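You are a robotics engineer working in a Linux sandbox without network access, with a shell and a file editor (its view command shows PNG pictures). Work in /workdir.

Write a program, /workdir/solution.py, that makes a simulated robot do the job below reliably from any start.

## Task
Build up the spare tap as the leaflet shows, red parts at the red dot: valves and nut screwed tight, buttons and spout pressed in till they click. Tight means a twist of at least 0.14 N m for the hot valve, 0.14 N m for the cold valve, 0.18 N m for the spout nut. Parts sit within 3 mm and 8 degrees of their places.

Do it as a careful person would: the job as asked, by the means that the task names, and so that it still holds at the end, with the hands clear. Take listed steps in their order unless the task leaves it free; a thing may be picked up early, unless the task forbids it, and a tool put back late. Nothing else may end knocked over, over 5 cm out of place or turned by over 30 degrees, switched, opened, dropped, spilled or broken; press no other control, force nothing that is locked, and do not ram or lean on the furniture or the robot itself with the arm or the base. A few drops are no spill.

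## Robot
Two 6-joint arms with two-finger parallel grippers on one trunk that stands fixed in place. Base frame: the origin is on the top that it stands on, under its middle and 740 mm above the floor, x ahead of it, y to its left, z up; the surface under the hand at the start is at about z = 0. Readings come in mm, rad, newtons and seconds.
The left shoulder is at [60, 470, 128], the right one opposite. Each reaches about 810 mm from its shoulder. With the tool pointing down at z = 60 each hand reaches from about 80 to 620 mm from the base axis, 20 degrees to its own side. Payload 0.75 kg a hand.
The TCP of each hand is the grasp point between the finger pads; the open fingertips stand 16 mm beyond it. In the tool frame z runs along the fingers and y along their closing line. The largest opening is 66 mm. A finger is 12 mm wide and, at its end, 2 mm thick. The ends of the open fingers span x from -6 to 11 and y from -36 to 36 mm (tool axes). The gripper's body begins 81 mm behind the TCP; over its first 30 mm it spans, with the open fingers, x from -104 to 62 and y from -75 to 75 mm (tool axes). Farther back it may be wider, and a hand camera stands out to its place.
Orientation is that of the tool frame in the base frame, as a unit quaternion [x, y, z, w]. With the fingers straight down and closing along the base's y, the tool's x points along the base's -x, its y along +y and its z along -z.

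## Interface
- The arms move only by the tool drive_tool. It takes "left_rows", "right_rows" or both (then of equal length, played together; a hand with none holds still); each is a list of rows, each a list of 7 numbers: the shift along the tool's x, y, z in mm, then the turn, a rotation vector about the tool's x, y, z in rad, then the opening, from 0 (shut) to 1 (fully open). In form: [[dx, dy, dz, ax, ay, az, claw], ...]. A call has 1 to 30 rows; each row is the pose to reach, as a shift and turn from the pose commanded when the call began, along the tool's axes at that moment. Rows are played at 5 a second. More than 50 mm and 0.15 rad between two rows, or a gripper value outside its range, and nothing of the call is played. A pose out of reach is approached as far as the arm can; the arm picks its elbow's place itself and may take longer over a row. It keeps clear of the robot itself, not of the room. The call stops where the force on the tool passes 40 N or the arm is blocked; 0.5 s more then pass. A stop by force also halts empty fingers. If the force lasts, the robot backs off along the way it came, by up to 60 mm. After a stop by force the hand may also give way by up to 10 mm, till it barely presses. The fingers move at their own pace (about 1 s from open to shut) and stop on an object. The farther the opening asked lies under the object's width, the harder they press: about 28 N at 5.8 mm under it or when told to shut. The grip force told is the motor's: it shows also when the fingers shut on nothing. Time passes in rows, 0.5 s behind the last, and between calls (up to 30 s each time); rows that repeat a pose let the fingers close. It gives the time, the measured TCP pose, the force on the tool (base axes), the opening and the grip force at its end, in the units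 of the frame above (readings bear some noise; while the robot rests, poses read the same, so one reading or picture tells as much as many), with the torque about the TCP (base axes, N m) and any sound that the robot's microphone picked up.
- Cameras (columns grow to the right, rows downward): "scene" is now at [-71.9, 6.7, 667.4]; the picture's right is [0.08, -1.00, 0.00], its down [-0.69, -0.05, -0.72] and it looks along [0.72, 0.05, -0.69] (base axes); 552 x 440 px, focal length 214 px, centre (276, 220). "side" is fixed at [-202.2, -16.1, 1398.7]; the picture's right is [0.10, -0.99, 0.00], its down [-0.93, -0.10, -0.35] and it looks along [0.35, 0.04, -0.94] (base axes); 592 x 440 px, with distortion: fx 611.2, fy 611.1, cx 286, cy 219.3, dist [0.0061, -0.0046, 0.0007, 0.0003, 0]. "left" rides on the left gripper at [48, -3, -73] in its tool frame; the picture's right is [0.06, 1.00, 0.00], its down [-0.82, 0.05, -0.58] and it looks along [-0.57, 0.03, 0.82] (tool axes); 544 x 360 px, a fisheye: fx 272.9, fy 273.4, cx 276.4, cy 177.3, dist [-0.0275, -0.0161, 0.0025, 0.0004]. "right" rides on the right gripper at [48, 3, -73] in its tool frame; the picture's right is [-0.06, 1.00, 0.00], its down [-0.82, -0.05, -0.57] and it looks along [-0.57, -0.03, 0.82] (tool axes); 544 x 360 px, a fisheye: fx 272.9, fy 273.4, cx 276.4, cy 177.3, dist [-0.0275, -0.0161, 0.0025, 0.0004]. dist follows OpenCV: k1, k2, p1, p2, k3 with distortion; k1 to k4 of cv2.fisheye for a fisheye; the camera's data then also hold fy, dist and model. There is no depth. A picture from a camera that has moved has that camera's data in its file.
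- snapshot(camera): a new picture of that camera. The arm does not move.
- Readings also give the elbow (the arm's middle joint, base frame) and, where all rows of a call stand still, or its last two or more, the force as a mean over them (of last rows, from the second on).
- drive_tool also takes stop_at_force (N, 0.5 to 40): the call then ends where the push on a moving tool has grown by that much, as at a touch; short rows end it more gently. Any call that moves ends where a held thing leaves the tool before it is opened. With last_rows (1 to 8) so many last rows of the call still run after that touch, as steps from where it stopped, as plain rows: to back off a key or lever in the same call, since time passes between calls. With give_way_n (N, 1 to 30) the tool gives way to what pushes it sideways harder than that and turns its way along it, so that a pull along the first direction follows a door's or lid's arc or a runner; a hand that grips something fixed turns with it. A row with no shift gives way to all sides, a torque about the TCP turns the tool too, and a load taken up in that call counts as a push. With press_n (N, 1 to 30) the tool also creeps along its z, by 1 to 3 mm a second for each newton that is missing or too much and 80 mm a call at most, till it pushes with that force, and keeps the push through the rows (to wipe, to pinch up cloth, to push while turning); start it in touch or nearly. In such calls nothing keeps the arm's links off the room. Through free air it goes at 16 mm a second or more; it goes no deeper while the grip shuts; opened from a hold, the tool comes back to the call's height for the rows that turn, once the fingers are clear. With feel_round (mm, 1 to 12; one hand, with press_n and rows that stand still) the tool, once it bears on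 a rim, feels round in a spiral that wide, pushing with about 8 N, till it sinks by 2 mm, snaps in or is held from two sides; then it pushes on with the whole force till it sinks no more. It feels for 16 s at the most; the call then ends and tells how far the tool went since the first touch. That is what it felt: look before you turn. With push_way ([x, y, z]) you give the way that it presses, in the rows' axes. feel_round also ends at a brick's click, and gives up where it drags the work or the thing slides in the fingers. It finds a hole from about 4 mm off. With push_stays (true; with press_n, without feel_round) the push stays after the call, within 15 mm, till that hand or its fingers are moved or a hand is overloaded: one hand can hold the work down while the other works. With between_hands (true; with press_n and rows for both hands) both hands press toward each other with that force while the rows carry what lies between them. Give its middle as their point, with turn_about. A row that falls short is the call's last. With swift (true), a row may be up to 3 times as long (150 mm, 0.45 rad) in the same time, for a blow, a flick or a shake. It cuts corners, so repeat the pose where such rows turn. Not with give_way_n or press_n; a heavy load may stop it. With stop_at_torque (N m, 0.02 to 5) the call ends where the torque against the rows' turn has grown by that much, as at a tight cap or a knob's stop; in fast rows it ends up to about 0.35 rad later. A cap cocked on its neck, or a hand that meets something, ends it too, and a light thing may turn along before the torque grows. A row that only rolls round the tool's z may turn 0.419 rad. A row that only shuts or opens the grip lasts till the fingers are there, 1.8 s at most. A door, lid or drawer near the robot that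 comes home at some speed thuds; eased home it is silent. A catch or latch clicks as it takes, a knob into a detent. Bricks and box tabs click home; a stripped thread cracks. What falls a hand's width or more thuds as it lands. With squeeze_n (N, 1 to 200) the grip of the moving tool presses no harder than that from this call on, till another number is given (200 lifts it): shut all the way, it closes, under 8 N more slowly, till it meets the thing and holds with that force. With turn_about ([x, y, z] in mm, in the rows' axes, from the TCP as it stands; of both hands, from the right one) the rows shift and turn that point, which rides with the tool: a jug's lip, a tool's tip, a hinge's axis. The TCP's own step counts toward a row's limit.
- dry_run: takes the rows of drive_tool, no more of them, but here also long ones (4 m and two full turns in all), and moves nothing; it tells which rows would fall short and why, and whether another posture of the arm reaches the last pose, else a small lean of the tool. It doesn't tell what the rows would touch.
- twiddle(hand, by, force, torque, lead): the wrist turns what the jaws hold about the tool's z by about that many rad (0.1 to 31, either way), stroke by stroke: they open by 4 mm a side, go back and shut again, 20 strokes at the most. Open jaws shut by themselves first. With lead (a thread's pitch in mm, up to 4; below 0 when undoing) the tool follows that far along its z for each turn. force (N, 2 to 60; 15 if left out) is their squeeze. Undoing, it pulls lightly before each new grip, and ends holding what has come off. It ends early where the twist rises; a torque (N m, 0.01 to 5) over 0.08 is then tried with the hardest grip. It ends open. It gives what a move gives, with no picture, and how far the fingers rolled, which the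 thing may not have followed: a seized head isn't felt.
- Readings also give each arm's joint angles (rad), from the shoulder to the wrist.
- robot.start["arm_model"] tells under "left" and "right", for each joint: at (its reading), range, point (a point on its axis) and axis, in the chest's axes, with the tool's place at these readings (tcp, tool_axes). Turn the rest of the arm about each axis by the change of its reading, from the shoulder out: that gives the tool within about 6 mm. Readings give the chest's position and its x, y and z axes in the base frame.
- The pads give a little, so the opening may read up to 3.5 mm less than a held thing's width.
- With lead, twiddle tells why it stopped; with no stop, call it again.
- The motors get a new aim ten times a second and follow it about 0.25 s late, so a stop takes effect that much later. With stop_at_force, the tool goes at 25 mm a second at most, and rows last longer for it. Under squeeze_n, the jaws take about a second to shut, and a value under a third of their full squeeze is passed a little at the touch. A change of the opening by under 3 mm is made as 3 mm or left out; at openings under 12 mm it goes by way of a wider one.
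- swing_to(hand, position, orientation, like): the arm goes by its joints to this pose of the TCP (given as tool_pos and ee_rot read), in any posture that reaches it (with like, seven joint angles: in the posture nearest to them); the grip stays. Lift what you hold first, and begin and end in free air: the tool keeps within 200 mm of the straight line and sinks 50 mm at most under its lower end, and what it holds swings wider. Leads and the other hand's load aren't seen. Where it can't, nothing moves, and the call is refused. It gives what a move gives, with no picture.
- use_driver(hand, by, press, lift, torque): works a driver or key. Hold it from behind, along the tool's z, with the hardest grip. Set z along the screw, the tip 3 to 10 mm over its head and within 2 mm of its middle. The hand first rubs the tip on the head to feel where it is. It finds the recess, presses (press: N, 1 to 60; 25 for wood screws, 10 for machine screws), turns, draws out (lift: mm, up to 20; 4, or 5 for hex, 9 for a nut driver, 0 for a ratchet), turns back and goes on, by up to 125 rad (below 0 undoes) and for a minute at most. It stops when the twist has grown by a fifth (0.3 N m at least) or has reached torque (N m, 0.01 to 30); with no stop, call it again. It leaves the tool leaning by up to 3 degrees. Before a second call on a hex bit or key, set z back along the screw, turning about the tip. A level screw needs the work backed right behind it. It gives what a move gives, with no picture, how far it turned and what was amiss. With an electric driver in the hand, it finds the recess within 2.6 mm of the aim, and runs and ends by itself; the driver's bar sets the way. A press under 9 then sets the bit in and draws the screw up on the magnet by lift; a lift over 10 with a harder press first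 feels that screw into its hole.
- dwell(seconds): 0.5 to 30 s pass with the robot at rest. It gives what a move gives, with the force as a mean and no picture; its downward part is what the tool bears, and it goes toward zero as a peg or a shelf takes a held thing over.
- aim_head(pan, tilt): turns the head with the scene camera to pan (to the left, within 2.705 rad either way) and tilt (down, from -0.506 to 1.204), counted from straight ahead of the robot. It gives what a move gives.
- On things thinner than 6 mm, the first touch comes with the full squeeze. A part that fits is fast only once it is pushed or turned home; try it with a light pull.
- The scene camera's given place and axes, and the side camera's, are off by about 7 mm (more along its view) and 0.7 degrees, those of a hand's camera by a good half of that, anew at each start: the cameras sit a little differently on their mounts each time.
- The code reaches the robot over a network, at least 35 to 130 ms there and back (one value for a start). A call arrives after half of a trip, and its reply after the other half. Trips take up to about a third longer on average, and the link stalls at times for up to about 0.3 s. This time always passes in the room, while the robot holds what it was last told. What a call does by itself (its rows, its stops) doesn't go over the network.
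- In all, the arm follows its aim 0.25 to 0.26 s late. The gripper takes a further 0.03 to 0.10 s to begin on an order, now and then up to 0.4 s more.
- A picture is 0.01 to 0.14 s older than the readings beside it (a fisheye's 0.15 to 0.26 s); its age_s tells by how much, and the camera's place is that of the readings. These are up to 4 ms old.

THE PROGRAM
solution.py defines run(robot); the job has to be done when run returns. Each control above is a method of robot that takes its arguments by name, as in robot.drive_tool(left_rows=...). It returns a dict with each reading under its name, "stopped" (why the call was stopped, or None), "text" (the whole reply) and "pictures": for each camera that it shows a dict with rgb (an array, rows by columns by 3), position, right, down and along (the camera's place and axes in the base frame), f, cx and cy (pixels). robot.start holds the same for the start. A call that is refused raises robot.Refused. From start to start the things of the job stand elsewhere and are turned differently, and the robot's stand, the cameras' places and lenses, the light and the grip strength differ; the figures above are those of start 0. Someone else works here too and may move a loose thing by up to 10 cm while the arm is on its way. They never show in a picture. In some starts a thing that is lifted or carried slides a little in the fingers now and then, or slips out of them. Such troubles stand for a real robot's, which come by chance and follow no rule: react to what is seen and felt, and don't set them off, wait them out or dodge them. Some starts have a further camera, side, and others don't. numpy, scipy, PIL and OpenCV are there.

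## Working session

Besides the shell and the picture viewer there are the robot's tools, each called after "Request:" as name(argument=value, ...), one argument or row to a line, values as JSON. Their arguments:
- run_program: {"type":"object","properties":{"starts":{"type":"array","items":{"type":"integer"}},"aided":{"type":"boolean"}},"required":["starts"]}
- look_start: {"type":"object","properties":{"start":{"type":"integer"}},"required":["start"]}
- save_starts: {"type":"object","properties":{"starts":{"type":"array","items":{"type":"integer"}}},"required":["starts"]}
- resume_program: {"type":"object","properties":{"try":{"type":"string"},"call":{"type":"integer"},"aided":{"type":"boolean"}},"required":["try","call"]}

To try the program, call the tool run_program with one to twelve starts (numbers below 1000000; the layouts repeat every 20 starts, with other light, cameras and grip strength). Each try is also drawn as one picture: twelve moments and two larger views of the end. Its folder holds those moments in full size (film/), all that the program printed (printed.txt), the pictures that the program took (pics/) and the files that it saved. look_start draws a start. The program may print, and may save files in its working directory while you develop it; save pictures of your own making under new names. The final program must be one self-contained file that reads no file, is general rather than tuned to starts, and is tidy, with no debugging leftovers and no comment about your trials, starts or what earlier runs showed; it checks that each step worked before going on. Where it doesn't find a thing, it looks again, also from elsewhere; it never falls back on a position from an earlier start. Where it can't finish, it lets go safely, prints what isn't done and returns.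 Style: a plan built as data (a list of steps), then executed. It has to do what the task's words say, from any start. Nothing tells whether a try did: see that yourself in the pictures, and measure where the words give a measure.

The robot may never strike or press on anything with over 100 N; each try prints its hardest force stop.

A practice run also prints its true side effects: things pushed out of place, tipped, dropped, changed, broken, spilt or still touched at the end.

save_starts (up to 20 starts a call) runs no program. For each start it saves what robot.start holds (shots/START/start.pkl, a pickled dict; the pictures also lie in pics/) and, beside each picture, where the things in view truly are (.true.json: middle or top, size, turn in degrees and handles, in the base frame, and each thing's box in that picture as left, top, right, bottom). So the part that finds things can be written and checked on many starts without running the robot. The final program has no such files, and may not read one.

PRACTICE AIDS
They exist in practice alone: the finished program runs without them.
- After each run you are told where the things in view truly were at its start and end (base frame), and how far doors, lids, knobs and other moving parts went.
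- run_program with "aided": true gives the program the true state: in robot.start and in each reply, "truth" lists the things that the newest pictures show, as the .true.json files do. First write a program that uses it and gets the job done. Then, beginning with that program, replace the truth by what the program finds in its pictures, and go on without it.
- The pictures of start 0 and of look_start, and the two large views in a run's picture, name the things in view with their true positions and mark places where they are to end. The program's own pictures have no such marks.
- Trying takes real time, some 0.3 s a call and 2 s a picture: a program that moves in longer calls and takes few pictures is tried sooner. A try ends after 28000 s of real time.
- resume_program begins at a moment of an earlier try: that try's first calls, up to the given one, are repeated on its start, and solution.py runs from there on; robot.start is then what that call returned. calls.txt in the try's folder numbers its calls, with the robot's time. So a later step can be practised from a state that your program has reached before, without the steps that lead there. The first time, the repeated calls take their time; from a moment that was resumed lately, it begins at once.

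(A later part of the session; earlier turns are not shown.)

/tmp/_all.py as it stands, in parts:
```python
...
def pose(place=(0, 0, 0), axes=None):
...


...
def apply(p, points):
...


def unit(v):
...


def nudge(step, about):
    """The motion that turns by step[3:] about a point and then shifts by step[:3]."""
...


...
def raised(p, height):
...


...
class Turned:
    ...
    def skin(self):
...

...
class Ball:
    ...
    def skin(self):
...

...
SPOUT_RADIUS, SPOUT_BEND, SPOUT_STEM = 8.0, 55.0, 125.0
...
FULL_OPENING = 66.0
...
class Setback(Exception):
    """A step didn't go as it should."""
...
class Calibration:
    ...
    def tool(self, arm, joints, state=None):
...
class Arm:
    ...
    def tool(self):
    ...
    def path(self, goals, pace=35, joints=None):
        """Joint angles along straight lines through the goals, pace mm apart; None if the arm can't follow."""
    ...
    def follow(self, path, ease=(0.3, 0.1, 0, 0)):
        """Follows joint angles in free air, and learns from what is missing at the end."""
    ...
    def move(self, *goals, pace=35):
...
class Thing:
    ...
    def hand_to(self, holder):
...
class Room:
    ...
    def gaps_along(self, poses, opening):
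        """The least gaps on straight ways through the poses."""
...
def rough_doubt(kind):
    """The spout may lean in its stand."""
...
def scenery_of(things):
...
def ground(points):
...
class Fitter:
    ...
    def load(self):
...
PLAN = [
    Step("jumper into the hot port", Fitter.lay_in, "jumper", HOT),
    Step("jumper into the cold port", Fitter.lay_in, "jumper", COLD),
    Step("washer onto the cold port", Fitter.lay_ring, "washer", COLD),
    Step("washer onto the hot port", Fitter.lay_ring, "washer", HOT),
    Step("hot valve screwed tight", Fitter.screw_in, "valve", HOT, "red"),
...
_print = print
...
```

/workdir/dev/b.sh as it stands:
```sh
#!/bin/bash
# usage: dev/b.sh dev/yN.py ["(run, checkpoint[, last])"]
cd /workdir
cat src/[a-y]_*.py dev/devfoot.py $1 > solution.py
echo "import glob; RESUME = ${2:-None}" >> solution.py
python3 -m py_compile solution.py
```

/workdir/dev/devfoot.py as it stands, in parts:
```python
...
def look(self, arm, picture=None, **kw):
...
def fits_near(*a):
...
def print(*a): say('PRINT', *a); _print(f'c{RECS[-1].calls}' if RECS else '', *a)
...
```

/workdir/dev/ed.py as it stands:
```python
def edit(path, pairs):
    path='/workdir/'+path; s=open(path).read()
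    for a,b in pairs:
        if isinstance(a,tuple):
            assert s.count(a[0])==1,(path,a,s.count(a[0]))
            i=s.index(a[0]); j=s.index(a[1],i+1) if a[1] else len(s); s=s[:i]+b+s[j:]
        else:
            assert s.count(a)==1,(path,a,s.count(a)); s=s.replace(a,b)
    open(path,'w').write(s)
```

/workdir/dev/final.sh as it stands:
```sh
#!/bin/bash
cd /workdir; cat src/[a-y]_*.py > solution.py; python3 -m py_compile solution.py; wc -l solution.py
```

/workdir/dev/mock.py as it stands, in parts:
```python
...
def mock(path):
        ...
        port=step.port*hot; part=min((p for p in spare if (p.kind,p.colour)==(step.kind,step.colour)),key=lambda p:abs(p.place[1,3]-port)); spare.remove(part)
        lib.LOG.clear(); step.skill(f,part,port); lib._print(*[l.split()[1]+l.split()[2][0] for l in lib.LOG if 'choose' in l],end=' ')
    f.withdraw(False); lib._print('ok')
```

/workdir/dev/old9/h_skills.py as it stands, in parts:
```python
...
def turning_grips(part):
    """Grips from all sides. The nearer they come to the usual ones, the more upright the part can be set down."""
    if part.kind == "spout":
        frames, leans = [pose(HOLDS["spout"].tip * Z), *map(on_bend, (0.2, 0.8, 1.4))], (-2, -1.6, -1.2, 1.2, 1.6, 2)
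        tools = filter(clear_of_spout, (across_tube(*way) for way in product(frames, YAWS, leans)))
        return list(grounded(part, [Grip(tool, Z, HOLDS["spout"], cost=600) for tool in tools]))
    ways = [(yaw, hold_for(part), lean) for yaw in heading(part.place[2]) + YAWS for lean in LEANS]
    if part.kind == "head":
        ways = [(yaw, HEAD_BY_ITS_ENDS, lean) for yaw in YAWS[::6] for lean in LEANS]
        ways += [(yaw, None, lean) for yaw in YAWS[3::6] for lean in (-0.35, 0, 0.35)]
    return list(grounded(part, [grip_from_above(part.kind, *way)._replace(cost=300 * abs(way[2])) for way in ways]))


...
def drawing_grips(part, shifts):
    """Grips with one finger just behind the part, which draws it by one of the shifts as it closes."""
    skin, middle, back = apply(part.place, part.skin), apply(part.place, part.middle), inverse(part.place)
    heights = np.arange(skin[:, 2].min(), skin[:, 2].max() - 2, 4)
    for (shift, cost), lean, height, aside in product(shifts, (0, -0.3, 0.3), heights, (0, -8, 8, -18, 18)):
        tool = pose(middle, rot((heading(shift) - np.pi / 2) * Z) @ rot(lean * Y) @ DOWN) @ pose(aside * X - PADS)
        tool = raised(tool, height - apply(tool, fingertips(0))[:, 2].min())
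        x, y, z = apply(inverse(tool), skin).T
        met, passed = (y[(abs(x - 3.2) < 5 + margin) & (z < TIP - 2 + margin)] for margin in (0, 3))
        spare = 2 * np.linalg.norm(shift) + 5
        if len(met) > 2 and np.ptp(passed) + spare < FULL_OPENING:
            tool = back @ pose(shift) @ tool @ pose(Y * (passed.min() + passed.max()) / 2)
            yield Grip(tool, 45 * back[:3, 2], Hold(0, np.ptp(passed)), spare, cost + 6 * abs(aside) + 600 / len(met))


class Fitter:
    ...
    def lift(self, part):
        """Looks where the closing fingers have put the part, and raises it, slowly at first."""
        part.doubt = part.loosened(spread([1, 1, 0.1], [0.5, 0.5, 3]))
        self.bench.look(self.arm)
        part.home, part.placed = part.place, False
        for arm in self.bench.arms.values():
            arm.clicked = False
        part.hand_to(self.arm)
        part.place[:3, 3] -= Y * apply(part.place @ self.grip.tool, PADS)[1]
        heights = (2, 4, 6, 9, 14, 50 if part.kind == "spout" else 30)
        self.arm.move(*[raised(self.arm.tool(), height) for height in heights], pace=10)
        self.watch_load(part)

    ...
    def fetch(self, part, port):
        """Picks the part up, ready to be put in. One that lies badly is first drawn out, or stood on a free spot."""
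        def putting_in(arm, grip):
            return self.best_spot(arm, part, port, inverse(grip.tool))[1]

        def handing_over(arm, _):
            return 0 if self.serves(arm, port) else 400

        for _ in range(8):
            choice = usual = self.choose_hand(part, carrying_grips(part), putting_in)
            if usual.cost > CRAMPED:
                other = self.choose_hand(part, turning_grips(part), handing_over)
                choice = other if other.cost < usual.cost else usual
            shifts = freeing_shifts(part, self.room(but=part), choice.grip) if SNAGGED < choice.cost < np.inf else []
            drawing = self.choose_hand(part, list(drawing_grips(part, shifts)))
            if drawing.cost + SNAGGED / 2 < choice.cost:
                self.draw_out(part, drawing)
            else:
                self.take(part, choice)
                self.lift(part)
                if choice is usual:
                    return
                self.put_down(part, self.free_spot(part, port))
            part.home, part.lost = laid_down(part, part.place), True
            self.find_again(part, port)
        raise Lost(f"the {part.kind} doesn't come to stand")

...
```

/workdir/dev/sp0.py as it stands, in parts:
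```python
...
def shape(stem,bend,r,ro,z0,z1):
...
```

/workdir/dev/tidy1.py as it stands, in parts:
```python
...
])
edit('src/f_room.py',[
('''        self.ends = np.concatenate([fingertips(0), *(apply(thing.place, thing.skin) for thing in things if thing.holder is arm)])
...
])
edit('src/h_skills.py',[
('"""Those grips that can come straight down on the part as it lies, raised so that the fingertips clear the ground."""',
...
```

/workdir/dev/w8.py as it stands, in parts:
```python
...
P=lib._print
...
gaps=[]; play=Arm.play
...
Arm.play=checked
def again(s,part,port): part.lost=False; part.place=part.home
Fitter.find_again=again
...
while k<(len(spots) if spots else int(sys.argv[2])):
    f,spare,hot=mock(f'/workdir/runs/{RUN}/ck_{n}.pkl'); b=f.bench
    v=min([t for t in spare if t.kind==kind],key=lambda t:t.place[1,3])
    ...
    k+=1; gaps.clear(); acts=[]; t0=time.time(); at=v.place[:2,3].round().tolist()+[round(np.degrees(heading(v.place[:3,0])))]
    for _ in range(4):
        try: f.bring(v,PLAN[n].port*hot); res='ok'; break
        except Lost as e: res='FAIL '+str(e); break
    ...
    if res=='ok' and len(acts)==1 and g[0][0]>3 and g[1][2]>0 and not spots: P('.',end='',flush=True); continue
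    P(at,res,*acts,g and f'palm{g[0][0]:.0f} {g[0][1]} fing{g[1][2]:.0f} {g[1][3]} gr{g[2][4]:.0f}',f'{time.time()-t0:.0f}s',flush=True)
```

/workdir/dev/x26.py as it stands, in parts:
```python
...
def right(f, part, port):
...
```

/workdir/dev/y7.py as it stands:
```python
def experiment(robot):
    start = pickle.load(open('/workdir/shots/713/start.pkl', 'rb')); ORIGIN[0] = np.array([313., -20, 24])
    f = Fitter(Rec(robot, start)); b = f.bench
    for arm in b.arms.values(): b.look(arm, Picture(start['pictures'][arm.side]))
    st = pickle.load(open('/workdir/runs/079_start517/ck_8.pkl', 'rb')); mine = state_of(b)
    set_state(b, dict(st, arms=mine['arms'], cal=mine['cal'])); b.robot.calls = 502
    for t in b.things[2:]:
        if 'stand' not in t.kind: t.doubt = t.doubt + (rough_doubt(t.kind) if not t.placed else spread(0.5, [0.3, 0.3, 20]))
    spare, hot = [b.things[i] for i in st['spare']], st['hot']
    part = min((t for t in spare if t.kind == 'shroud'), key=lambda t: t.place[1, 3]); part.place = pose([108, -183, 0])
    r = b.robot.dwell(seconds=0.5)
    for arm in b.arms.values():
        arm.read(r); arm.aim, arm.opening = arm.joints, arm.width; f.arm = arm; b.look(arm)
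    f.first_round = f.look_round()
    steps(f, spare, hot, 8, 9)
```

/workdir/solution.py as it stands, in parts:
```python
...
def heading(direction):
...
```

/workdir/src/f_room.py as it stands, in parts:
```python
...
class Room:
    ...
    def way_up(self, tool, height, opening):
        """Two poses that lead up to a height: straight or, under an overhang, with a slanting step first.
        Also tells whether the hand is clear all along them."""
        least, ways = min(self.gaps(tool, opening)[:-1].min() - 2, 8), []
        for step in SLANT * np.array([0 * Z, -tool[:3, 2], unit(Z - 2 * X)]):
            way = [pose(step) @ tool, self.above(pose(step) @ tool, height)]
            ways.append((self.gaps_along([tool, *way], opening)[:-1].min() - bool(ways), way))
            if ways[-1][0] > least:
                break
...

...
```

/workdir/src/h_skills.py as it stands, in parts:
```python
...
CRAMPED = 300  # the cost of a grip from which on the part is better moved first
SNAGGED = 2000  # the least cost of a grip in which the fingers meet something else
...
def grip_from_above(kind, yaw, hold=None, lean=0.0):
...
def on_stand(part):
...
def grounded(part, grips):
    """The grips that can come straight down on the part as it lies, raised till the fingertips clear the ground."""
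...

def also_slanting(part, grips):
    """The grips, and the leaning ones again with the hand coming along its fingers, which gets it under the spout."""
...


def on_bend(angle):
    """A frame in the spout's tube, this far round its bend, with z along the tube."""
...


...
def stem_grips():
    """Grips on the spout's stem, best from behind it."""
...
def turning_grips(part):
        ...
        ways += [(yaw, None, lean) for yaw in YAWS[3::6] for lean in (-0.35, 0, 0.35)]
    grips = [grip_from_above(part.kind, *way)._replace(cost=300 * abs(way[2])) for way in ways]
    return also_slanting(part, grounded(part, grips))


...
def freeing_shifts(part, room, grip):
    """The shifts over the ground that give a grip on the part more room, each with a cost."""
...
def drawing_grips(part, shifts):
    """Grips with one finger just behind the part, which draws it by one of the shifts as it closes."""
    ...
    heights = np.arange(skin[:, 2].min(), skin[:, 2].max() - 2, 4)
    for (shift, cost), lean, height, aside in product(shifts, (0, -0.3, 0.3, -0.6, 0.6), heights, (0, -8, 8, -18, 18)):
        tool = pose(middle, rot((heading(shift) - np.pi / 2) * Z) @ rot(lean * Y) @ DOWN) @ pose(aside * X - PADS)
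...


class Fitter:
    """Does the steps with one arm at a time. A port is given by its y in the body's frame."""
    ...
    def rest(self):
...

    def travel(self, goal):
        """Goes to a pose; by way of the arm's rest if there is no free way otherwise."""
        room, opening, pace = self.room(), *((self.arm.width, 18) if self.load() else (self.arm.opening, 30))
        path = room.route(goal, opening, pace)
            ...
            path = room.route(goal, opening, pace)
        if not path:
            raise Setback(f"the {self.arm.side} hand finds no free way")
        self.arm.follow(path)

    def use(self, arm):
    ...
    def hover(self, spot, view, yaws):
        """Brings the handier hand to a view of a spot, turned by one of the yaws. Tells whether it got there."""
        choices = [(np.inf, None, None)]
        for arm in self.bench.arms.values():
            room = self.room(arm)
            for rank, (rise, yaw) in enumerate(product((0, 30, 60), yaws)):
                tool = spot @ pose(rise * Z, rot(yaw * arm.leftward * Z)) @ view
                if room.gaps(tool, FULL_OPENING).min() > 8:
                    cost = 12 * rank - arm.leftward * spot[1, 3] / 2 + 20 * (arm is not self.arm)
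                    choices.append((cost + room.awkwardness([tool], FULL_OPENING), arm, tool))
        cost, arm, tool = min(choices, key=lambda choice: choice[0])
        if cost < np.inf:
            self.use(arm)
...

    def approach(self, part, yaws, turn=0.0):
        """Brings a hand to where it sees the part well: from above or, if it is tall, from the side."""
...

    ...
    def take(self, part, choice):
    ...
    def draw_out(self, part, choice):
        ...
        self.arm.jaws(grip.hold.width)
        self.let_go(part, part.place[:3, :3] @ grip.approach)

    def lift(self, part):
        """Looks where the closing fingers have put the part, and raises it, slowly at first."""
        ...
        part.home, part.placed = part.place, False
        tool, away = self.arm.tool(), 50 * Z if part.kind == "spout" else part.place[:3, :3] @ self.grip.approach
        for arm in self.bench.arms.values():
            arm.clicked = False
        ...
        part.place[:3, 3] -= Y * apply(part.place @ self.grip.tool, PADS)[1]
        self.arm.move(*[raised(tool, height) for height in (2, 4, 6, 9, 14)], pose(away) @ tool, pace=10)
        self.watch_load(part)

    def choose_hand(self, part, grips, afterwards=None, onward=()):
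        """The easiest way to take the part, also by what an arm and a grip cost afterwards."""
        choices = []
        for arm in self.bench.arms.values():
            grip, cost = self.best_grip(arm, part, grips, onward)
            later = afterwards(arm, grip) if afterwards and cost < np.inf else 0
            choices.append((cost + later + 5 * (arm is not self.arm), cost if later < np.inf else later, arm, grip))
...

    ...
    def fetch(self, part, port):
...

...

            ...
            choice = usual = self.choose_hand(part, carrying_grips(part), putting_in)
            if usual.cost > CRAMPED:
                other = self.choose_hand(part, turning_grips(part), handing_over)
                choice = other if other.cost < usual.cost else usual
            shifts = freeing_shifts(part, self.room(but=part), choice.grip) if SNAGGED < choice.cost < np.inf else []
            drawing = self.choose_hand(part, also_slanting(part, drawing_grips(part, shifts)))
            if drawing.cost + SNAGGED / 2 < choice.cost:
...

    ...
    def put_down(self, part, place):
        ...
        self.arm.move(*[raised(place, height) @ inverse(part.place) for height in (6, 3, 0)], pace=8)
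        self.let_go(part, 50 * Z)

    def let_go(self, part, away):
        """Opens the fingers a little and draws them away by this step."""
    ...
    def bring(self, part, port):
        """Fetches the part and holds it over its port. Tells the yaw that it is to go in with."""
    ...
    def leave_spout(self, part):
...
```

View /workdir/runs/085_start832/film.png

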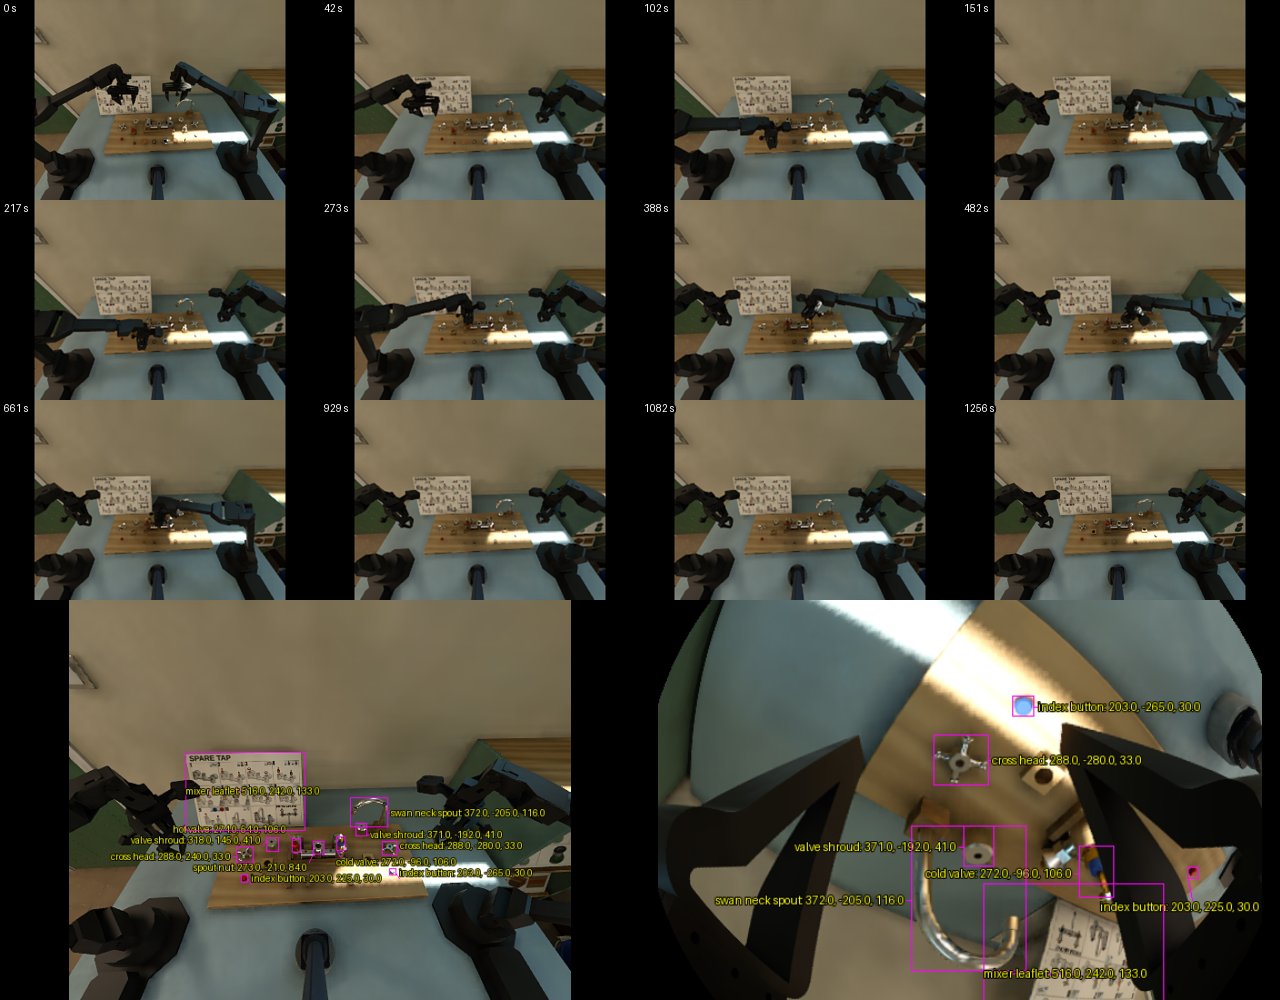

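```bash
cd /workdir; python3 - <<'EOF'
import glob,json,numpy as np
np.set_printoptions(precision=0,suppress=True)
fs=sorted(glob.glob('runs/085_start832/pics/*.json'))
fs=[f for f in fs if 'true' not in f]
for f in fs[-55:]:
    d=json.load(open(f)); p=np.array(d['position'])-[263,-20,24]
    if not 295<p[2]<312: print(f.split('/')[-1][:-5],p,end='; ')
    else: print('.',end='')
EOF
echo; awk '$1>=470{printf "%s:%d%s ", $1,$2,substr($4,1,2)}' runs/085_start832/calls.txt
```

```text
...522_right [  25. -145.  230.]; 525_right [  23. -168.  228.]; ........551_right [  25. -144.  229.]; 553_right [  21. -168.  229.]; ........579_right [  22. -145.  231.]; 581_right [  21. -168.  228.]; ........607_right [  27. -145.  232.]; 609_right [  22. -168.  227.]; ........635_right [  25. -148.  229.]; 637_right [  22. -169.  228.]; ........663_right [  24. -147.  232.]; 665_right [  19. -170.  229.]; 
470:822dr 471:822sn 472:826dr 473:826sn 474:853dr 475:857dr 476:857sn 477:860dr 478:860sn 479:864dr 480:865dr 481:866dr 482:867dr 483:870dr 484:873dr 485:874sn 486:877dr 487:877sn 488:880dr 489:880sn 490:884dr 491:884sn 492:887dr 493:891dr 494:891sn 495:895dr 496:895sn 497:898dr 498:898sn 499:901dr 500:901sn 501:929dr 502:932dr 503:933sn 504:935dr 505:936sn 506:940dr 507:941dr 508:942dr 509:943dr 510:945dr 511:949dr 512:949sn 513:952dr 514:953sn 515:956dr 516:956sn 517:959dr 518:959sn 519:963dr 520:967dr 521:967sn 522:970dr 523:970sn 524:974dr 525:974sn 526:977dr 527:977sn 528:1004dr 529:1008dr 530:1008sn 531:1011dr 532:1011sn 533:1015dr 534:1016dr 535:1017dr 536:1018dr 537:1021dr 538:1024dr 539:1024sn 540:1028dr 541:1028sn 542:1031dr 543:1031sn 544:1034dr 545:1034sn 546:1038dr 547:1042dr 548:1042sn 549:1045dr 550:1045sn 551:1049dr 552:1049sn 553:1052dr 554:1052sn 555:1081dr 556:1085dr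 557:1085sn 558:1088dr 559:1088sn 560:1092dr 561:1093dr 562:1094dr 563:1096dr 564:1098dr 565:1101dr 566:1102sn 567:1105dr 568:1105sn 569:1108dr 570:1108sn 571:1112dr 572:1112sn 573:1115dr 574:1119dr 575:1120sn 576:1123dr 577:1123sn 578:1126dr 579:1126sn 580:1130dr 581:1130sn 582:1158dr 583:1162dr 584:1162sn 585:1165dr 586:1165sn 587:1169dr 588:1170dr 589:1172dr 590:1173dr 591:1175dr 592:1179dr 593:1179sn 594:1182dr 595:1182sn 596:1185dr 597:1186sn 598:1189dr 599:1189sn 600:1193dr 601:1197dr 602:1197sn 603:1200dr 604:1200sn 605:1203dr 606:1204sn 607:1207dr 608:1207sn 609:1237dr 610:1240dr 611:1241sn 612:1244dr 613:1244sn 614:1247dr 615:1249dr 616:1250dr 617:1251dr 618:1253dr 619:1255dr 
```

```bash
cd /workdir/dev; export OMP_NUM_THREADS=1 OPENBLAS_NUM_THREADS=1; SHIFT="[-50,0]" timeout 200 python3 w8.py shroud "[(108,-172),(108,-174),(106,-170)]"
```

```text
[108.0, -172.0, 0] ok take509/l30s take0/l0 palm2 spout fing1 spout gr47 15s
[108.0, -174.0, 0] ok take506/l40s take0/l0 palm11 valve fing5 spout stand gr15 16s
[106.0, -170.0, 0] ok take487/l30s take0/l0 palm2 spout fing3 spout gr47 15s
```

```bash
cd /workdir; python3 - <<'EOF'
import glob,json,numpy as np,cv2
fs=[f for f in sorted(glob.glob('runs/085_start832/pics/*right.json')) if 'true' not in f]
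ims=[]
for f in fs:
    p=np.array(json.load(open(f))['position'])-[263,-20,24]
    if np.linalg.norm(p-[-6,-162,300])<12:
        im=cv2.imread(f[:-5]+'.png')[90:250,160:370]; im=cv2.resize(np.clip(im*1.5,0,255).astype('u1'),None,fx=1.9,fy=1.9); cv2.putText(im,f.split('/')[-1][:3],(5,20),0,0.6,(0,255,255),1); ims.append(im)
for n in (522,525,551,553):
    im=cv2.imread(f'runs/085_start832/pics/{n}_right.png'); im=cv2.resize(np.clip(im*1.5,0,255).astype('u1'),ims[0].shape[1::-1]); cv2.putText(im,str(n),(5,20),0,0.6,(0,255,255),1); ims.append(im)
while len(ims)%4: ims.append(0*ims[0])
cv2.imwrite('v/a.png',np.vstack([np.hstack(ims[i:i+4]) for i in range(0,len(ims),4)]))
EOF
```

```text
(no output)
```

View /workdir/v/a.png

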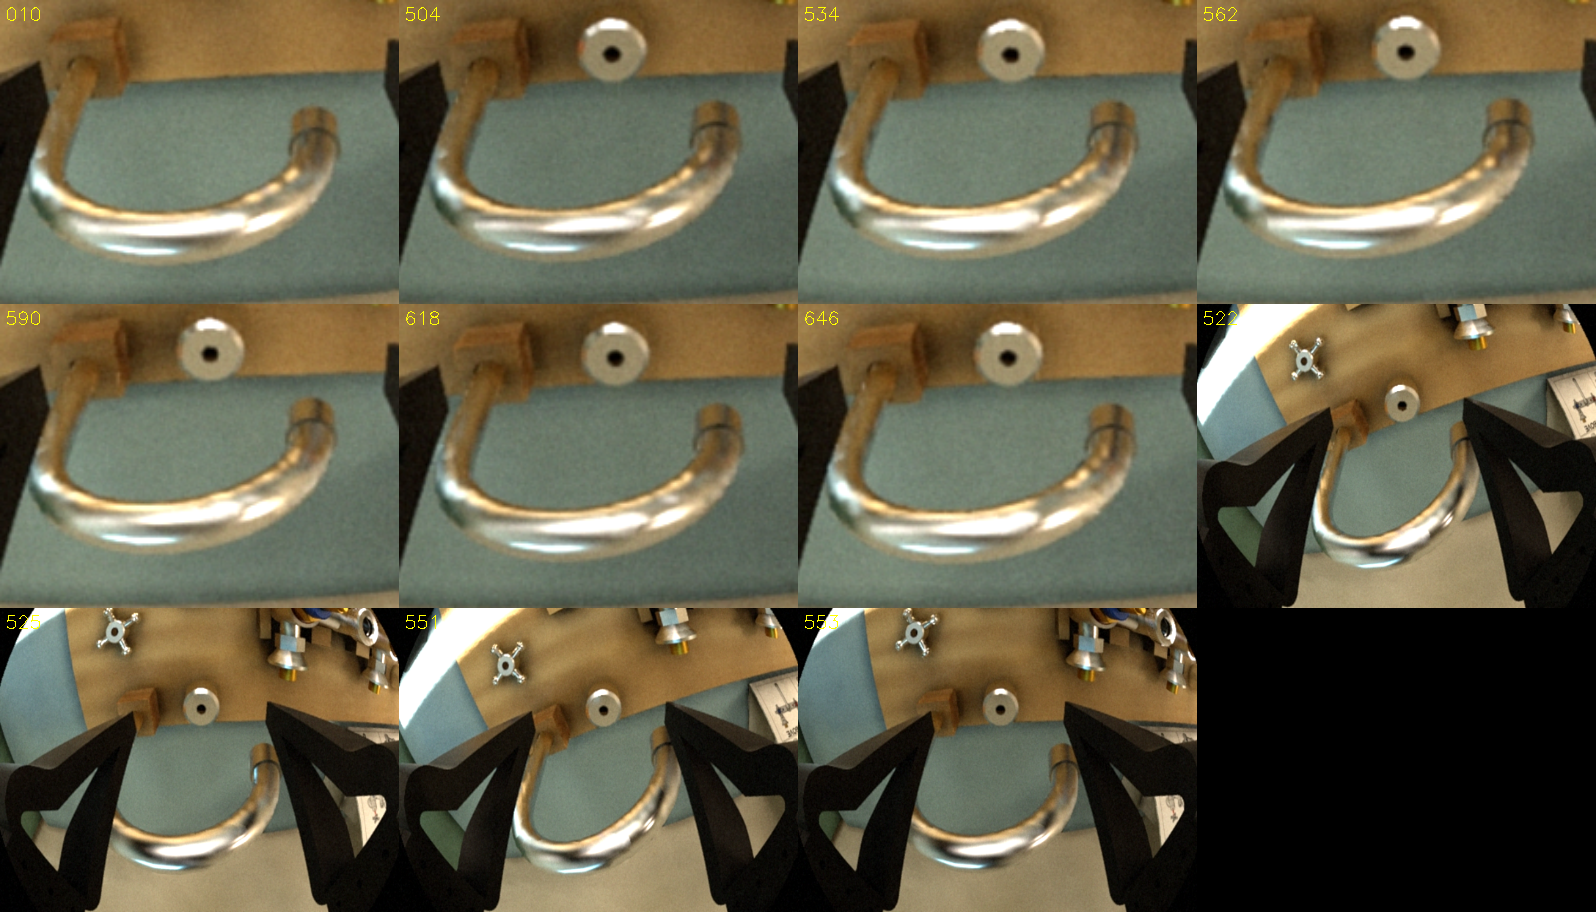

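```bash
cd /workdir; export OMP_NUM_THREADS=1 OPENBLAS_NUM_THREADS=1; rm -rf dev/old10; cp -r src dev/old10; python3 - <<'EOF'
import sys; sys.path.insert(0,'dev')
from ed import edit
edit('src/h_skills.py',[
('''    def travel(self, goal):
        """Goes to a pose; by way of the arm's rest if there is no free way otherwise."""
''','''    def gets_to(self, goal):
        """Goes to a pose, if need be by way of the arm's rest. Tells whether there was a free way."""
'''),
('''        if not path:
            raise Setback(f"the {self.arm.side} hand finds no free way")
        self.arm.follow(path)
''','''        if path:
            self.arm.follow(path)
        return bool(path)

    def travel(self, goal):
        if not self.gets_to(goal):
            raise Setback(f"the {self.arm.side} hand finds no free way")
'''),
('''        choices = [(np.inf, None, None)]
        for arm in self.bench.arms.values():
            room = self.room(arm)
''','''        choices = []
        for arm in self.bench.arms.values():
            room = self.room(arm)
'''),
('''                if room.gaps(tool, FULL_OPENING).min() > 8:
''','''                if room.gaps_along([raised(tool, 60), tool], FULL_OPENING).min() > 8:
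'''),
(('''        cost, arm, tool = min(choices, key=lambda choice: choice[0])
        if cost < np.inf:''','''    def approach(self'''),'''        for cost, arm, tool in sorted(choices, key=lambda choice: choice[0])[:3]:
            if cost < np.inf:
                self.use(arm)
                arm.opening = FULL_OPENING
                if self.gets_to(tool):
                    return True
        return False

'''),
('''    def lift(self, part):''','''    def overhang(self, part):
        """The spout, if it stands with its bend over the board and near this part."""
        spout = next(thing for thing in self.bench.things if thing.kind == "spout")
        bend = apply(spout.place, spout.skin[spout.skin[:, 2] > SPOUT_STEM])
        near = np.linalg.norm((bend - apply(part.place, part.middle))[:, :2], axis=1).min() < 50
        return spout if near and spout is not part and on_stand(spout) and not ground(bend).any() else None

    def turn_aside(self, spout):
        """Turns the spout in its stand toward the back."""
        angles = np.linspace(0, 0.7, 9) * np.sign(spout.place[1, 0])
        turns = [nudge(np.r_[0, 0, 0, angle * Z], spout.place[:3, 3]) for angle in angles]
        self.take(spout, self.choose_hand(spout, stem_grips(), onward=[turn @ spout.place for turn in turns[4::4]]))
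        spout.hand_to(self.arm)
        try:
            self.arm.move(*[turn @ self.arm.tool() for turn in turns])
        finally:
            self.leave_spout(spout)
        spout.place[:3, 3], spout.doubt = spout.home[:3, 3], rough_doubt(spout.kind)
        self.bench.look(self.arm)

    def lift(self, part):'''),
('''            shifts = freeing_shifts(''','''            if choice.cost > SNAGGED / 2 and self.overhang(part):
                self.turn_aside(self.overhang(part))
                continue
            shifts = freeing_shifts('''),
])
edit('dev/w8.py',[
('def again(s,part,port): part.lost=False; part.place=part.home','''def views(s,part):
    n=sum(bool(s.approach(part,yaws)) for yaws in ((0.7, 0.3), (-0.3, 0), (-1.3, -0.9)))
    if n<3: acts.append(f'v{n}')
def again(s,part,port): part.lost=False; part.place=part.home
aside=Fitter.turn_aside
def aside_(s,spout):
    global v
    keep,v=v,spout; acts.append('TURN')
    try: aside(s,spout)
    finally: v=keep
Fitter.turn_aside=aside_'''),
('''    for _ in range(4):
        try: f.bring(''','''    views(f,v)
    for _ in range(4):
        try: f.bring('''),
('''    f,spare,hot=mock(f''','''    if os.environ.get('ALL'): os.environ['SHIFT']=str([[0,0],[-50,0],[50,0],[50,50],[0,-50]][k%5])
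    f,spare,hot=mock(f'''),
("    P(at,res,","    P(os.environ.get('SHIFT',''),at[:2],res,")])
EOF
cd dev; (ALL=1 timeout 330 python3 w8.py shroud "[(108,-130)]*5+[(108,-172)]*5+[(108,-148)]*5+[(108,-110)]*5" > /tmp/b.txt 2>&1) & ALL=1 timeout 330 python3 w8.py shroud "[(108,-190)]*5+[(88,-135)]*5+[(85,-185)]*5+[(108,-90)]*5" > /tmp/a.txt 2>&1; wait; cat /tmp/b.txt /tmp/a.txt
```

```text
[0, 0] [108.0, -130.0] ok v2 TURN take41/l18s take43/l17 palm16 nut fing10 spout gr13 10s
[-50, 0] [108.0, -130.0] ok v2 TURN take40/l18s take38/l17 palm16 nut fing10 spout gr13 11s
[50, 0] [108.0, -130.0] ok v2 TURN take41/l18s take55/l17 palm16 nut fing10 spout gr13 12s
[50, 50] [108.0, -130.0] ok v2 TURN take39/l18s take59/l17 palm13 spout fing4 body gr24 12s
[0, -50] [108.0, -130.0] ok v2 TURN take42/l18s take39/l17 palm16 spout fing-2 valve gr13 10s
[0, 0] [108.0, -172.0] ok v2 take511/l30s take0/l0 palm2 spout fing1 spout gr38 16s
[-50, 0] [108.0, -172.0] ok v2 take509/l30s take0/l0 palm2 spout fing1 spout gr38 16s
[50, 0] [108.0, -172.0] ok v2 take513/l30s take0/l0 palm2 spout fing1 spout gr38 16s
[50, 50] [108.0, -172.0] ok v2 take512/l30s take0/l0 palm2 spout fing1 spout gr38 15s
[0, -50] [108.0, -172.0] ok v2 take512/l30s take0/l0 palm2 spout fing-1 valve gr38 16s
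[0, 0] [108.0, -148.0] ok v2 take778/l40s take0/l0 palm2 spout fing10 spout gr15 19s
[-50, 0] [108.0, -148.0] ok v2 take776/l40s take0/l0 palm2 spout fing10 spout gr15 18s
[50, 0] [108.0, -148.0] ok v2 take781/l40s take0/l0 palm2 spout fing10 spout gr15 17s
[50, 50] [108.0, -148.0] ok v2 take780/l40s take0/l0 palm2 spout fing10 spout gr15 16s
[0, -50] [108.0, -148.0] ok v2 take780/l40s take0/l0 palm2 spout fing-2 spout gr15 17s
[0, 0] [108.0, -110.0] ok v2 TURN take41/l18s take19/l0 palm12 spout fing11 spout gr15 12s
[-50, 0] [108.0, -110.0] ok v2 TURN take40/l18s take16/l0 palm12 spout fing11 spout gr15 12s
[50, 0] [108.0, -110.0] ok v2 TURN take41/l18s take28/l0 palm12 spout fing11 spout gr16 12s
[50, 50] [108.0, -110.0] ok v2 TURN take39/l18s take49/l0 palm12 spout fing11 spout gr15 18s
[0, 0] [108.0, -190.0] ok v1 TURN take41/l18s take450/l30 take0/l0 palm4 body fing1 spout stand gr24 24s
[-50, 0] [108.0, -190.0] ok v1 TURN take40/l18s take449/l30 take0/l0 palm4 body fing1 spout stand gr24 24s
[50, 0] [108.0, -190.0] ok v1 TURN take41/l18s take452/l30 take0/l0 palm4 body fing1 spout stand gr24 23s
[50, 50] [108.0, -190.0] ok v1 TURN take39/l18s take452/l30 take0/l0 palm4 body fing1 spout stand gr24 24s
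[0, -50] [108.0, -190.0] ok v1 TURN take42/l18s take451/l30 take0/l0 palm4 body fing-1 valve gr24 24s
[0, 0] [88.0, -135.0] ok v2 take417/l40 take0/l0 palm9 spout fing5 body gr15 15s
[-50, 0] [88.0, -135.0] ok v2 take412/l40 take0/l0 palm9 spout fing4 spout gr15 16s
[50, 0] [88.0, -135.0] ok v2 take423/l40 take0/l0 palm9 spout fing5 body gr15 18s
[50, 50] [88.0, -135.0] ok v2 take420/l40 take0/l0 palm9 spout fing5 body gr15 17s
[0, -50] [88.0, -135.0] ok v2 take750/l40s take0/l0 palm3 spout fing-1 valve gr15 18s
[0, 0] [85.0, -185.0] ok v2 take292/l40 take0/l0 palm14 valve fing5 spout stand gr15 16s
[-50, 0] [85.0, -185.0] ok v2 take290/l40 take0/l0 palm14 valve fing5 spout stand gr15 15s
[50, 0] [85.0, -185.0] ok v2 take294/l40 take0/l0 palm14 valve fing5 spout stand gr15 17s
[50, 50] [85.0, -185.0] ok v2 take293/l40 take0/l0 palm14 valve fing5 spout stand gr15 17s
[0, -50] [85.0, -185.0] ok v2 take292/l40 take0/l0 palm14 valve fing-1 valve gr15 17s
```

```bash
cd /workdir; export OMP_NUM_THREADS=1 OPENBLAS_NUM_THREADS=1; python3 - <<'EOF'
import sys; sys.path.insert(0,'dev')
from ed import edit
edit('src/h_skills.py',[("if choice.cost > SNAGGED / 2 and self.overhang(part):","if usual.cost > CRAMPED and self.overhang(part):")])
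edit('src/h_skills.py',[
('''            if usual.cost > CRAMPED and self.overhang(part):
                self.turn_aside(self.overhang(part))
                continue
''',''),
('''            if usual.cost > CRAMPED:
''','''            if usual.cost > CRAMPED and self.overhang(part):
                self.turn_aside(self.overhang(part))
                continue
            if usual.cost > CRAMPED:
''')])
EOF
sed -i 's/pose(\[108, -183, 0\])/pose([108, -172, 0])/; s#shots/713#shots/832#; s/\[313., -20, 24\]/[263., -20, 24]/; s/steps(f, spare, hot, 8, 9)/steps(f, spare, hot, 8, 99)/' dev/y7.py
sed -i 's/^    f.first_round = f.look_round()/    f.first_round = f.look_round(); b.things.remove(part); print(f.inspect(part, [part.place]))/' dev/y7.py
cd dev; (ALL=1 timeout 130 python3 w8.py shroud "[(108,-172),(108,-148),(108,-183),(88,-135),(85,-185),(120,-185),(108,-90),(96,-119),(81,-123)]" > /tmp/b.txt 2>&1) & ALL=1 timeout 130 python3 w8.py head "[(92,-191,-48),(85,-195,10),(80,-200,30),(75,-185,0),(70,-210,45),(100,-295,0),(100,-295,45),(58,-243,20)]" > /tmp/a.txt 2>&1; wait; cat /tmp/b.txt /tmp/a.txt; cd ..; dev/b.sh dev/y7.py
```

```text
[0, 0] [108.0, -172.0] ok v2 TURN take41/l18s take190/l17 palm1 spout fing2 spout gr24 4s
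[-50, 0] [108.0, -148.0] ok v2 TURN take40/l18s take38/l17 palm12 spout fing5 spout gr13 4s
[50, 0] [108.0, -183.0] ok v1 TURN take41/l18s take298/l30 take0/l0 palm8 spout fing3 spout stand gr24 18s
[50, 50] [88.0, -135.0] ok v2 TURN take39/l18s take43/l0 palm10 spout fing10 spout gr24 4s
[0, -50] [85.0, -185.0] ok v2 TURN take42/l18s take73/l17 palm8 spout fing-1 valve gr24 4s
[0, 0] [120.0, -185.0] ok v0 TURN take41/l18s take425/l40 take0/l0 palm7 valve stand fing1 spout stand gr15 19s
[-50, 0] [108.0, -90.0] ok v2 take173/l17 palm6 valve fing-1 spout gr20 2s
[50, 0] [96.0, -119.0] ok v2 TURN take41/l18s take12/l0 palm17 spout fing14 valve gr17 4s
[50, 50] [81.0, -123.0] ok v2 TURN take39/l18s take17/l0 palm18 spout fing10 spout gr24 5s
[0, 0] [92.0, -191.0] ok v2 TURN take41/l18s draw184 take165/l20 take1/l0 palm5 spout fing4 spout stand gr24 27s
[-50, 0] [85.0, -195.0] ok v2 TURN take40/l18s take274/l20 take1/l0 palm8 spout fing12 valve gr24 11s
[50, 0] [80.0, -200.0] ok TURN take41/l18s take221/l20 take2/l0 palm6 spout fing6 spout gr24 11s
[50, 50] [75.0, -185.0] ok v2 TURN take39/l18s take107/l10 take0/l0 palm12 spout fing2 spout stand gr24 11s
[0, -50] [70.0, -210.0] ok TURN take42/l18s take211/l20 take2/l0 palm8 spout fing10 spout stand gr24 11s
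[0, 0] [100.0, -295.0] ok v2 take134/l0 palm6 spout fing7 spout stand gr13 1s
[-50, 0] [100.0, -295.0] ok v2 TURN take40/l18s take86/l0 take2/l0 palm8 spout fing7 spout stand gr20 11s
[50, 0] [58.0, -243.0] ok TURN take41/l18s take221/l0 palm3 spout fing7 spout stand gr24 2s
```

Request:
save_starts(
  starts=[832],
)

```text
shots/832: start.pkl, pics/000_scene.true.json, pics/000_right.true.json, pics/000_left.true.json, pics/000_side.true.json
```

```bash
cd /workdir; export OMP_NUM_THREADS=1 OPENBLAS_NUM_THREADS=1; python3 - <<'EOF'
import sys; sys.path.insert(0,'dev')
from ed import edit
edit('src/h_skills.py',[
(('def also_slanting(','def on_bend(angle):'),''),
('''    grips = [grip_from_above(part.kind, *way)._replace(cost=300 * abs(way[2])) for way in ways]
    return also_slanting(part, grounded(part, grips))
''','''    return list(grounded(part, [grip_from_above(part.kind, *way)._replace(cost=300 * abs(way[2])) for way in ways]))
'''),
('product(shifts, (0, -0.3, 0.3, -0.6, 0.6), heights','product(shifts, (0, -0.3, 0.3), heights'),
('also_slanting(part, drawing_grips(part, shifts))','list(drawing_grips(part, shifts))'),
('self.let_go(part, part.place[:3, :3] @ grip.approach)','self.let_go(part, 50 * Z)'),
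('''        tool, away = self.arm.tool(), 50 * Z if part.kind == "spout" else part.place[:3, :3] @ self.grip.approach
''',''),
('''        self.arm.move(*[raised(tool, height) for height in (2, 4, 6, 9, 14)], pose(away) @ tool, pace=10)
''','''        heights = (2, 4, 6, 9, 14, 50 if part.kind == "spout" else 30)
        self.arm.move(*[raised(self.arm.tool(), height) for height in heights], pace=10)
'''),
('product((0, 30, 60), yaws)','product((0, 30, 60, 120), yaws)'),
('np.linspace(0, 0.7, 9)','np.linspace(0, 0.9, 13)'),('turns[4::4]','turns[6::6]'),
])
edit('src/f_room.py',[("unit(Z - 2 * X)","unit(Z - 2 * X)")])
edit('dev/mock.py',[("        lib.LOG.clear(); step.skill","        if os.environ.get('TURN') and step is PLAN[8]: f.turn_aside([t for t in spare if t.kind=='spout'][0])\n        lib.LOG.clear(); step.skill")])
EOF
cd dev; (ALL=1 timeout 150 python3 w8.py shroud "[(108,-172),(108,-148),(108,-183),(111,-195),(120,-185),(108,-90),(96,-119),(68,-193),(75,-215),(60,-243)]" > /tmp/b.txt 2>&1) & (for s in "[0,0]" "[0,-50]" "[-50,-50]" "[-100,-50]" "[-50,-100]"; do TURN=1 SHIFT=$s timeout 200 python3 mock.py 31 2>&1 | tail -3; done; python3 - <<'EOF'
from mock import *
f,spare,hot=mock('/workdir/runs/079_start517/ck_8.pkl'); v=[t for t in spare if t.kind=='shroud'][0]
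lib._print(fits_near([],v,[v.place],scenery_of(f.bench.things))[0][1:3])
EOF
) > /tmp/a.txt 2>&1; wait; cat /tmp/b.txt /tmp/a.txt | sed 's/infl //g'
```

```text
[0, 0] [108.0, -172.0] ok TURN take41/l18s take69/l17 palm13 spout fing10 spout gr13 5s
[-50, 0] [108.0, -148.0] ok TURN take40/l18s take38/l17 palm15 nut fing10 spout gr13 4s
[50, 0] [108.0, -183.0] ok TURN take41/l18s take199/l17 palm5 spout fing2 spout stand gr24 4s
[50, 50] [111.0, -195.0] FAIL the right hand finds no free way TURN take39/l18s take301/l30 X take701/l30 X take1101/l30 X take1501/l30 X palm40 spout fing8 spout gr24 37s
[0, -50] [120.0, -185.0] ok TURN take42/l18s take314/l30 take0/l0 palm14 spout fing-1 valve gr5 17s
[0, 0] [108.0, -90.0] ok take176/l17 palm6 valve fing0 spout gr20 2s
[-50, 0] [96.0, -119.0] ok TURN take40/l18s take2/l0 palm14 valve fing4 body gr16 5s
[50, 0] [68.0, -193.0] ok take221/l17 palm6 spout fing3 spout gr69 2s
[50, 50] [75.0, -215.0] ok TURN take39/l18s take214/l17 palm2 spout fing8 spout gr24 4s
[0, -50] [60.0, -243.0] ok take83/l17 palm9 spout fing-1 valve gr72 2s
0l 0r 2r 2l 0l 0r 2l 4l 3r 0l 2l 1r 0r 0l 31r 40l 137l ok
0l 0r 2r 2l 0l 0r 7r 0r 3r 1l 1l 1r 0r 0l 31r 81l 137l ok
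0l 0r 2r 2l 0l 0r 4r 0r 2r 0l 1l 1r 0r 0l 31r 73l 137l ok
0l 0r 2r 3l 0l 0r 3r 0r 2r 0l 0l 1r 0r 0l 31r 70l 137l ok
0l 0r 2r 2l 0l 0r 1r 0r 3r 1l 0l 2r 0r 0l 32r 230r 137r ok
(0.0, 0)
```

```bash
cd /workdir; sed -i 's/b.robot.calls = 502/b.robot.calls = 480/' dev/y7.py; dev/final.sh; python3 dev/unused.py; awk 'length>120{print FILENAME": "FNR}' solution.py; cp solution.py dev/final_v5.py; dev/b.sh dev/y7.py
```

```text
2334 solution.py
arg edges spacing
arg handing_over _
```

Request:
resume_program(
  try="085_start832",
  call=480,
)

```text
start 832: the program ran to its end; ended at 1543 s after 233 calls; force stops 0; side effects: none; picture: runs/087_start832/film.png
truly, at the start (base frame, mm): valve jumper middle [173.0, 140.0, 42.0], turned -90.0 degrees; fibre washer middle [173.0, 80.0, 35.0], turned -90.0 degrees; valve shroud middle [318.0, 145.0, 41.0], turned -90.0 degrees; cross head middle [288.0, 240.0, 33.0], turned -110.0 degrees; valve jumper middle [173.0, -180.0, 42.0], turned -90.0 degrees; fibre washer middle [173.0, -120.0, 35.0], turned -90.0 degrees; valve shroud middle [318.0, -185.0, 41.0], turned -90.0 degrees; cross head middle [288.0, -280.0, 33.0], turned -70.0 degrees; spout seal middle [173.0, 15.0, 36.0], turned -90.0 degrees; hot valve middle [248.0, 155.0, 60.0], turned -90.0 degrees; index button middle [203.0, 225.0, 30.0], turned -90.0 degrees; cold valve middle [248.0, -195.0, 60.0], turned -90.0 degrees; index button middle [203.0, -265.0, 30.0], turned -90.0 degrees; spout nut middle [173.0, -55.0, 33.0], turned -90.0 degrees; swan neck spout middle [375.0, -205.0, 117.0], turned -180.0 degrees; mixer body middle [300.0, -20.0, 56.0], turned -90.0 degrees
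truly, at the end (base frame, mm): valve jumper middle [274.0, 54.0, 78.0], turned -75.0 degrees; fibre washer middle [274.0, 54.0, 81.0], turned -55.0 degrees; valve shroud middle [318.0, 145.0, 41.0], turned -90.0 degrees; cross head middle [288.0, 240.0, 33.0], turned -110.0 degrees; valve jumper middle [272.0, -96.0, 78.0], turned -93.0 degrees; fibre washer middle [272.0, -96.0, 81.0], turned -100.0 degrees; valve shroud middle [371.0, -192.0, 41.0], turned -92.0 degrees; cross head middle [288.0, -280.0, 33.0], turned -70.0 degrees; spout seal middle [273.0, -20.0, 88.0], turned -107.0 degrees; hot valve middle [274.0, 54.0, 106.0], turned -100.0 degrees; index button middle [203.0, 225.0, 30.0], turned -90.0 degrees; cold valve middle [272.0, -96.0, 106.0], turned -101.0 degrees; index button middle [203.0, -265.0, 30.0], turned -90.0 degrees; spout nut middle [273.0, -21.0, 84.0], turned 129.0 degrees; swan neck spout middle [372.0, -205.0, 116.0], turned -178.0 degrees; mixer body middle [300.0, -21.0, 56.0], turned -90.0 degrees
c509 True
c509 shroud over the cold valve: no hand gets at the shroud
c543 shroud over the cold valve: no hand gets at the shroud
c577 shroud over the cold valve: no hand gets at the shroud
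c611 shroud over the cold valve: no hand gets at the shroud
c645 shroud over the cold valve: no hand gets at the shroud
c679 shroud over the cold valve: no hand gets at the shroud
c713 shroud over the cold valve: no hand gets at the shroud
c713 
  File "solution.py", line 2012, in bring
    self.fetch(part, port)
    
  File "solution.py", line 1905, in fetch
    self.take(part, choice)
    
  File "solution.py", line 1830, in take
    self.close_on(part, self.reach_for(part, choice))
                        
  File "solution.py", line 1800, in reach_for
    raise Lost(f"no hand gets at the {part.kind}")
<run_path>.Lost: no hand gets at the shroud

c713 wall 779 cpu 269
```

```bash
cd /workdir; cp dev/final_v4.py solution.py; export OMP_NUM_THREADS=1 OPENBLAS_NUM_THREADS=1; cd dev; python3 - <<'EOF'
from mock import *
P=lib._print
for n in (0,2,3,5,8,12,14,20,40,80):
    r=pickle.load(open(f'/workdir/runs/087_start832/L{n:03d}.pkl','rb'))
    T={t[0]:t for t in r['after']['things']}
    if 'spout' in T: s=T['spout']; P(n,s[2][:3,3],np.degrees(s[2][:2,2]),round(np.degrees(heading(s[2][:3,0]))),round(s[5],2),'stand',T['spout stand'][2][:3,3])
f,spare,hot=mock('/workdir/runs/087_start832/ck_8.pkl'); s=[t for t in spare if t.kind=='spout'][0]
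bend = apply(s.place, s.skin[s.skin[:, 2] > SPOUT_STEM]); P(on_stand(s), ground(bend).any(), bend.max(0))
P('other runs: foot-stand distance, foot')
for p in sorted(glob.glob('/workdir/runs/0[67]*/ck_8.pkl'))[-14:]:
    T={t[0]:t for t in pickle.load(open(p,'rb'))['things']}; P(round(np.linalg.norm((T['spout'][2]-T['spout stand'][2])[:2,3]),1),T['spout'][2][:3,3],end='; ')
EOF
grep checkpoint ../runs/087_start832/trace.txt | head -3
```

```text
2 [ 111.8 -243.3    0.9] [-0.4  2.1] -90 0.0 stand [ 111.3 -240.6    0. ]
3 [ 114.4 -244.     0.9] [-1.6  2.7] -89 0.17 stand [ 111.3 -240.6    0. ]
5 [ 112.6 -244.7    1. ] [-0.9  2.8] -89 0.24 stand [ 111.3 -240.6    0. ]
8 [ 112.8 -244.9    1. ] [-1.   2.9] -89 0.0 stand [ 111.3 -240.6    0. ]
12 [ 112.4 -244.9    1. ] [-0.9  2.8] -88 0.14 stand [ 111.3 -240.6    0. ]
14 [ 112.2 -244.8    1. ] [-0.9  2.8] -88 0.28 stand [ 111.3 -240.6    0. ]
20 [ 112.4 -245.     1. ] [-0.9  2.9] -88 0.0 stand [ 111.3 -240.6    0. ]
40 [ 112.4 -244.9    0.8] [-0.9  2.8] -88 0.15 stand [ 111.3 -240.6    0. ]
80 [ 112.4 -245.1    0.7] [-0.9  2.8] -88 0.19 stand [ 111.3 -240.6    0. ]
False False [ 118.1 -118.6  186. ]
other runs: foot-stand distance, foot
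6.4 [ 111.9 -244.4    1. ]; 4.4 [ 113.9 -245.2    1. ]; 4.4 [ 113.1 -245.6    1. ]; 0.7 [ 112.6 -244.5    0.1]; 9.8 [ 111.3 -245.1    1. ]; 4.9 [ 112.3 -243.5    1. ]; 3.7 [ 112.2 -244.8    1. ]; 2.6 [ 110.3 -244.9   -0.3]; 0.5 [ 110.8 -245.1    0.3]; 4.7 [ 112.1 -245.3    0.6]; 4.2 [ 112.8 -245.2    0.9]; 0.8 [ 111.7 -245.3    1.3]; 4.3 [ 111.6 -243.9    1. ]; 2.7 [ 111.8 -243.3    0.9]; checkpoint 8 after call 509
checkpoint 8_1 after call 509
checkpoint 8_2 after call 543
```

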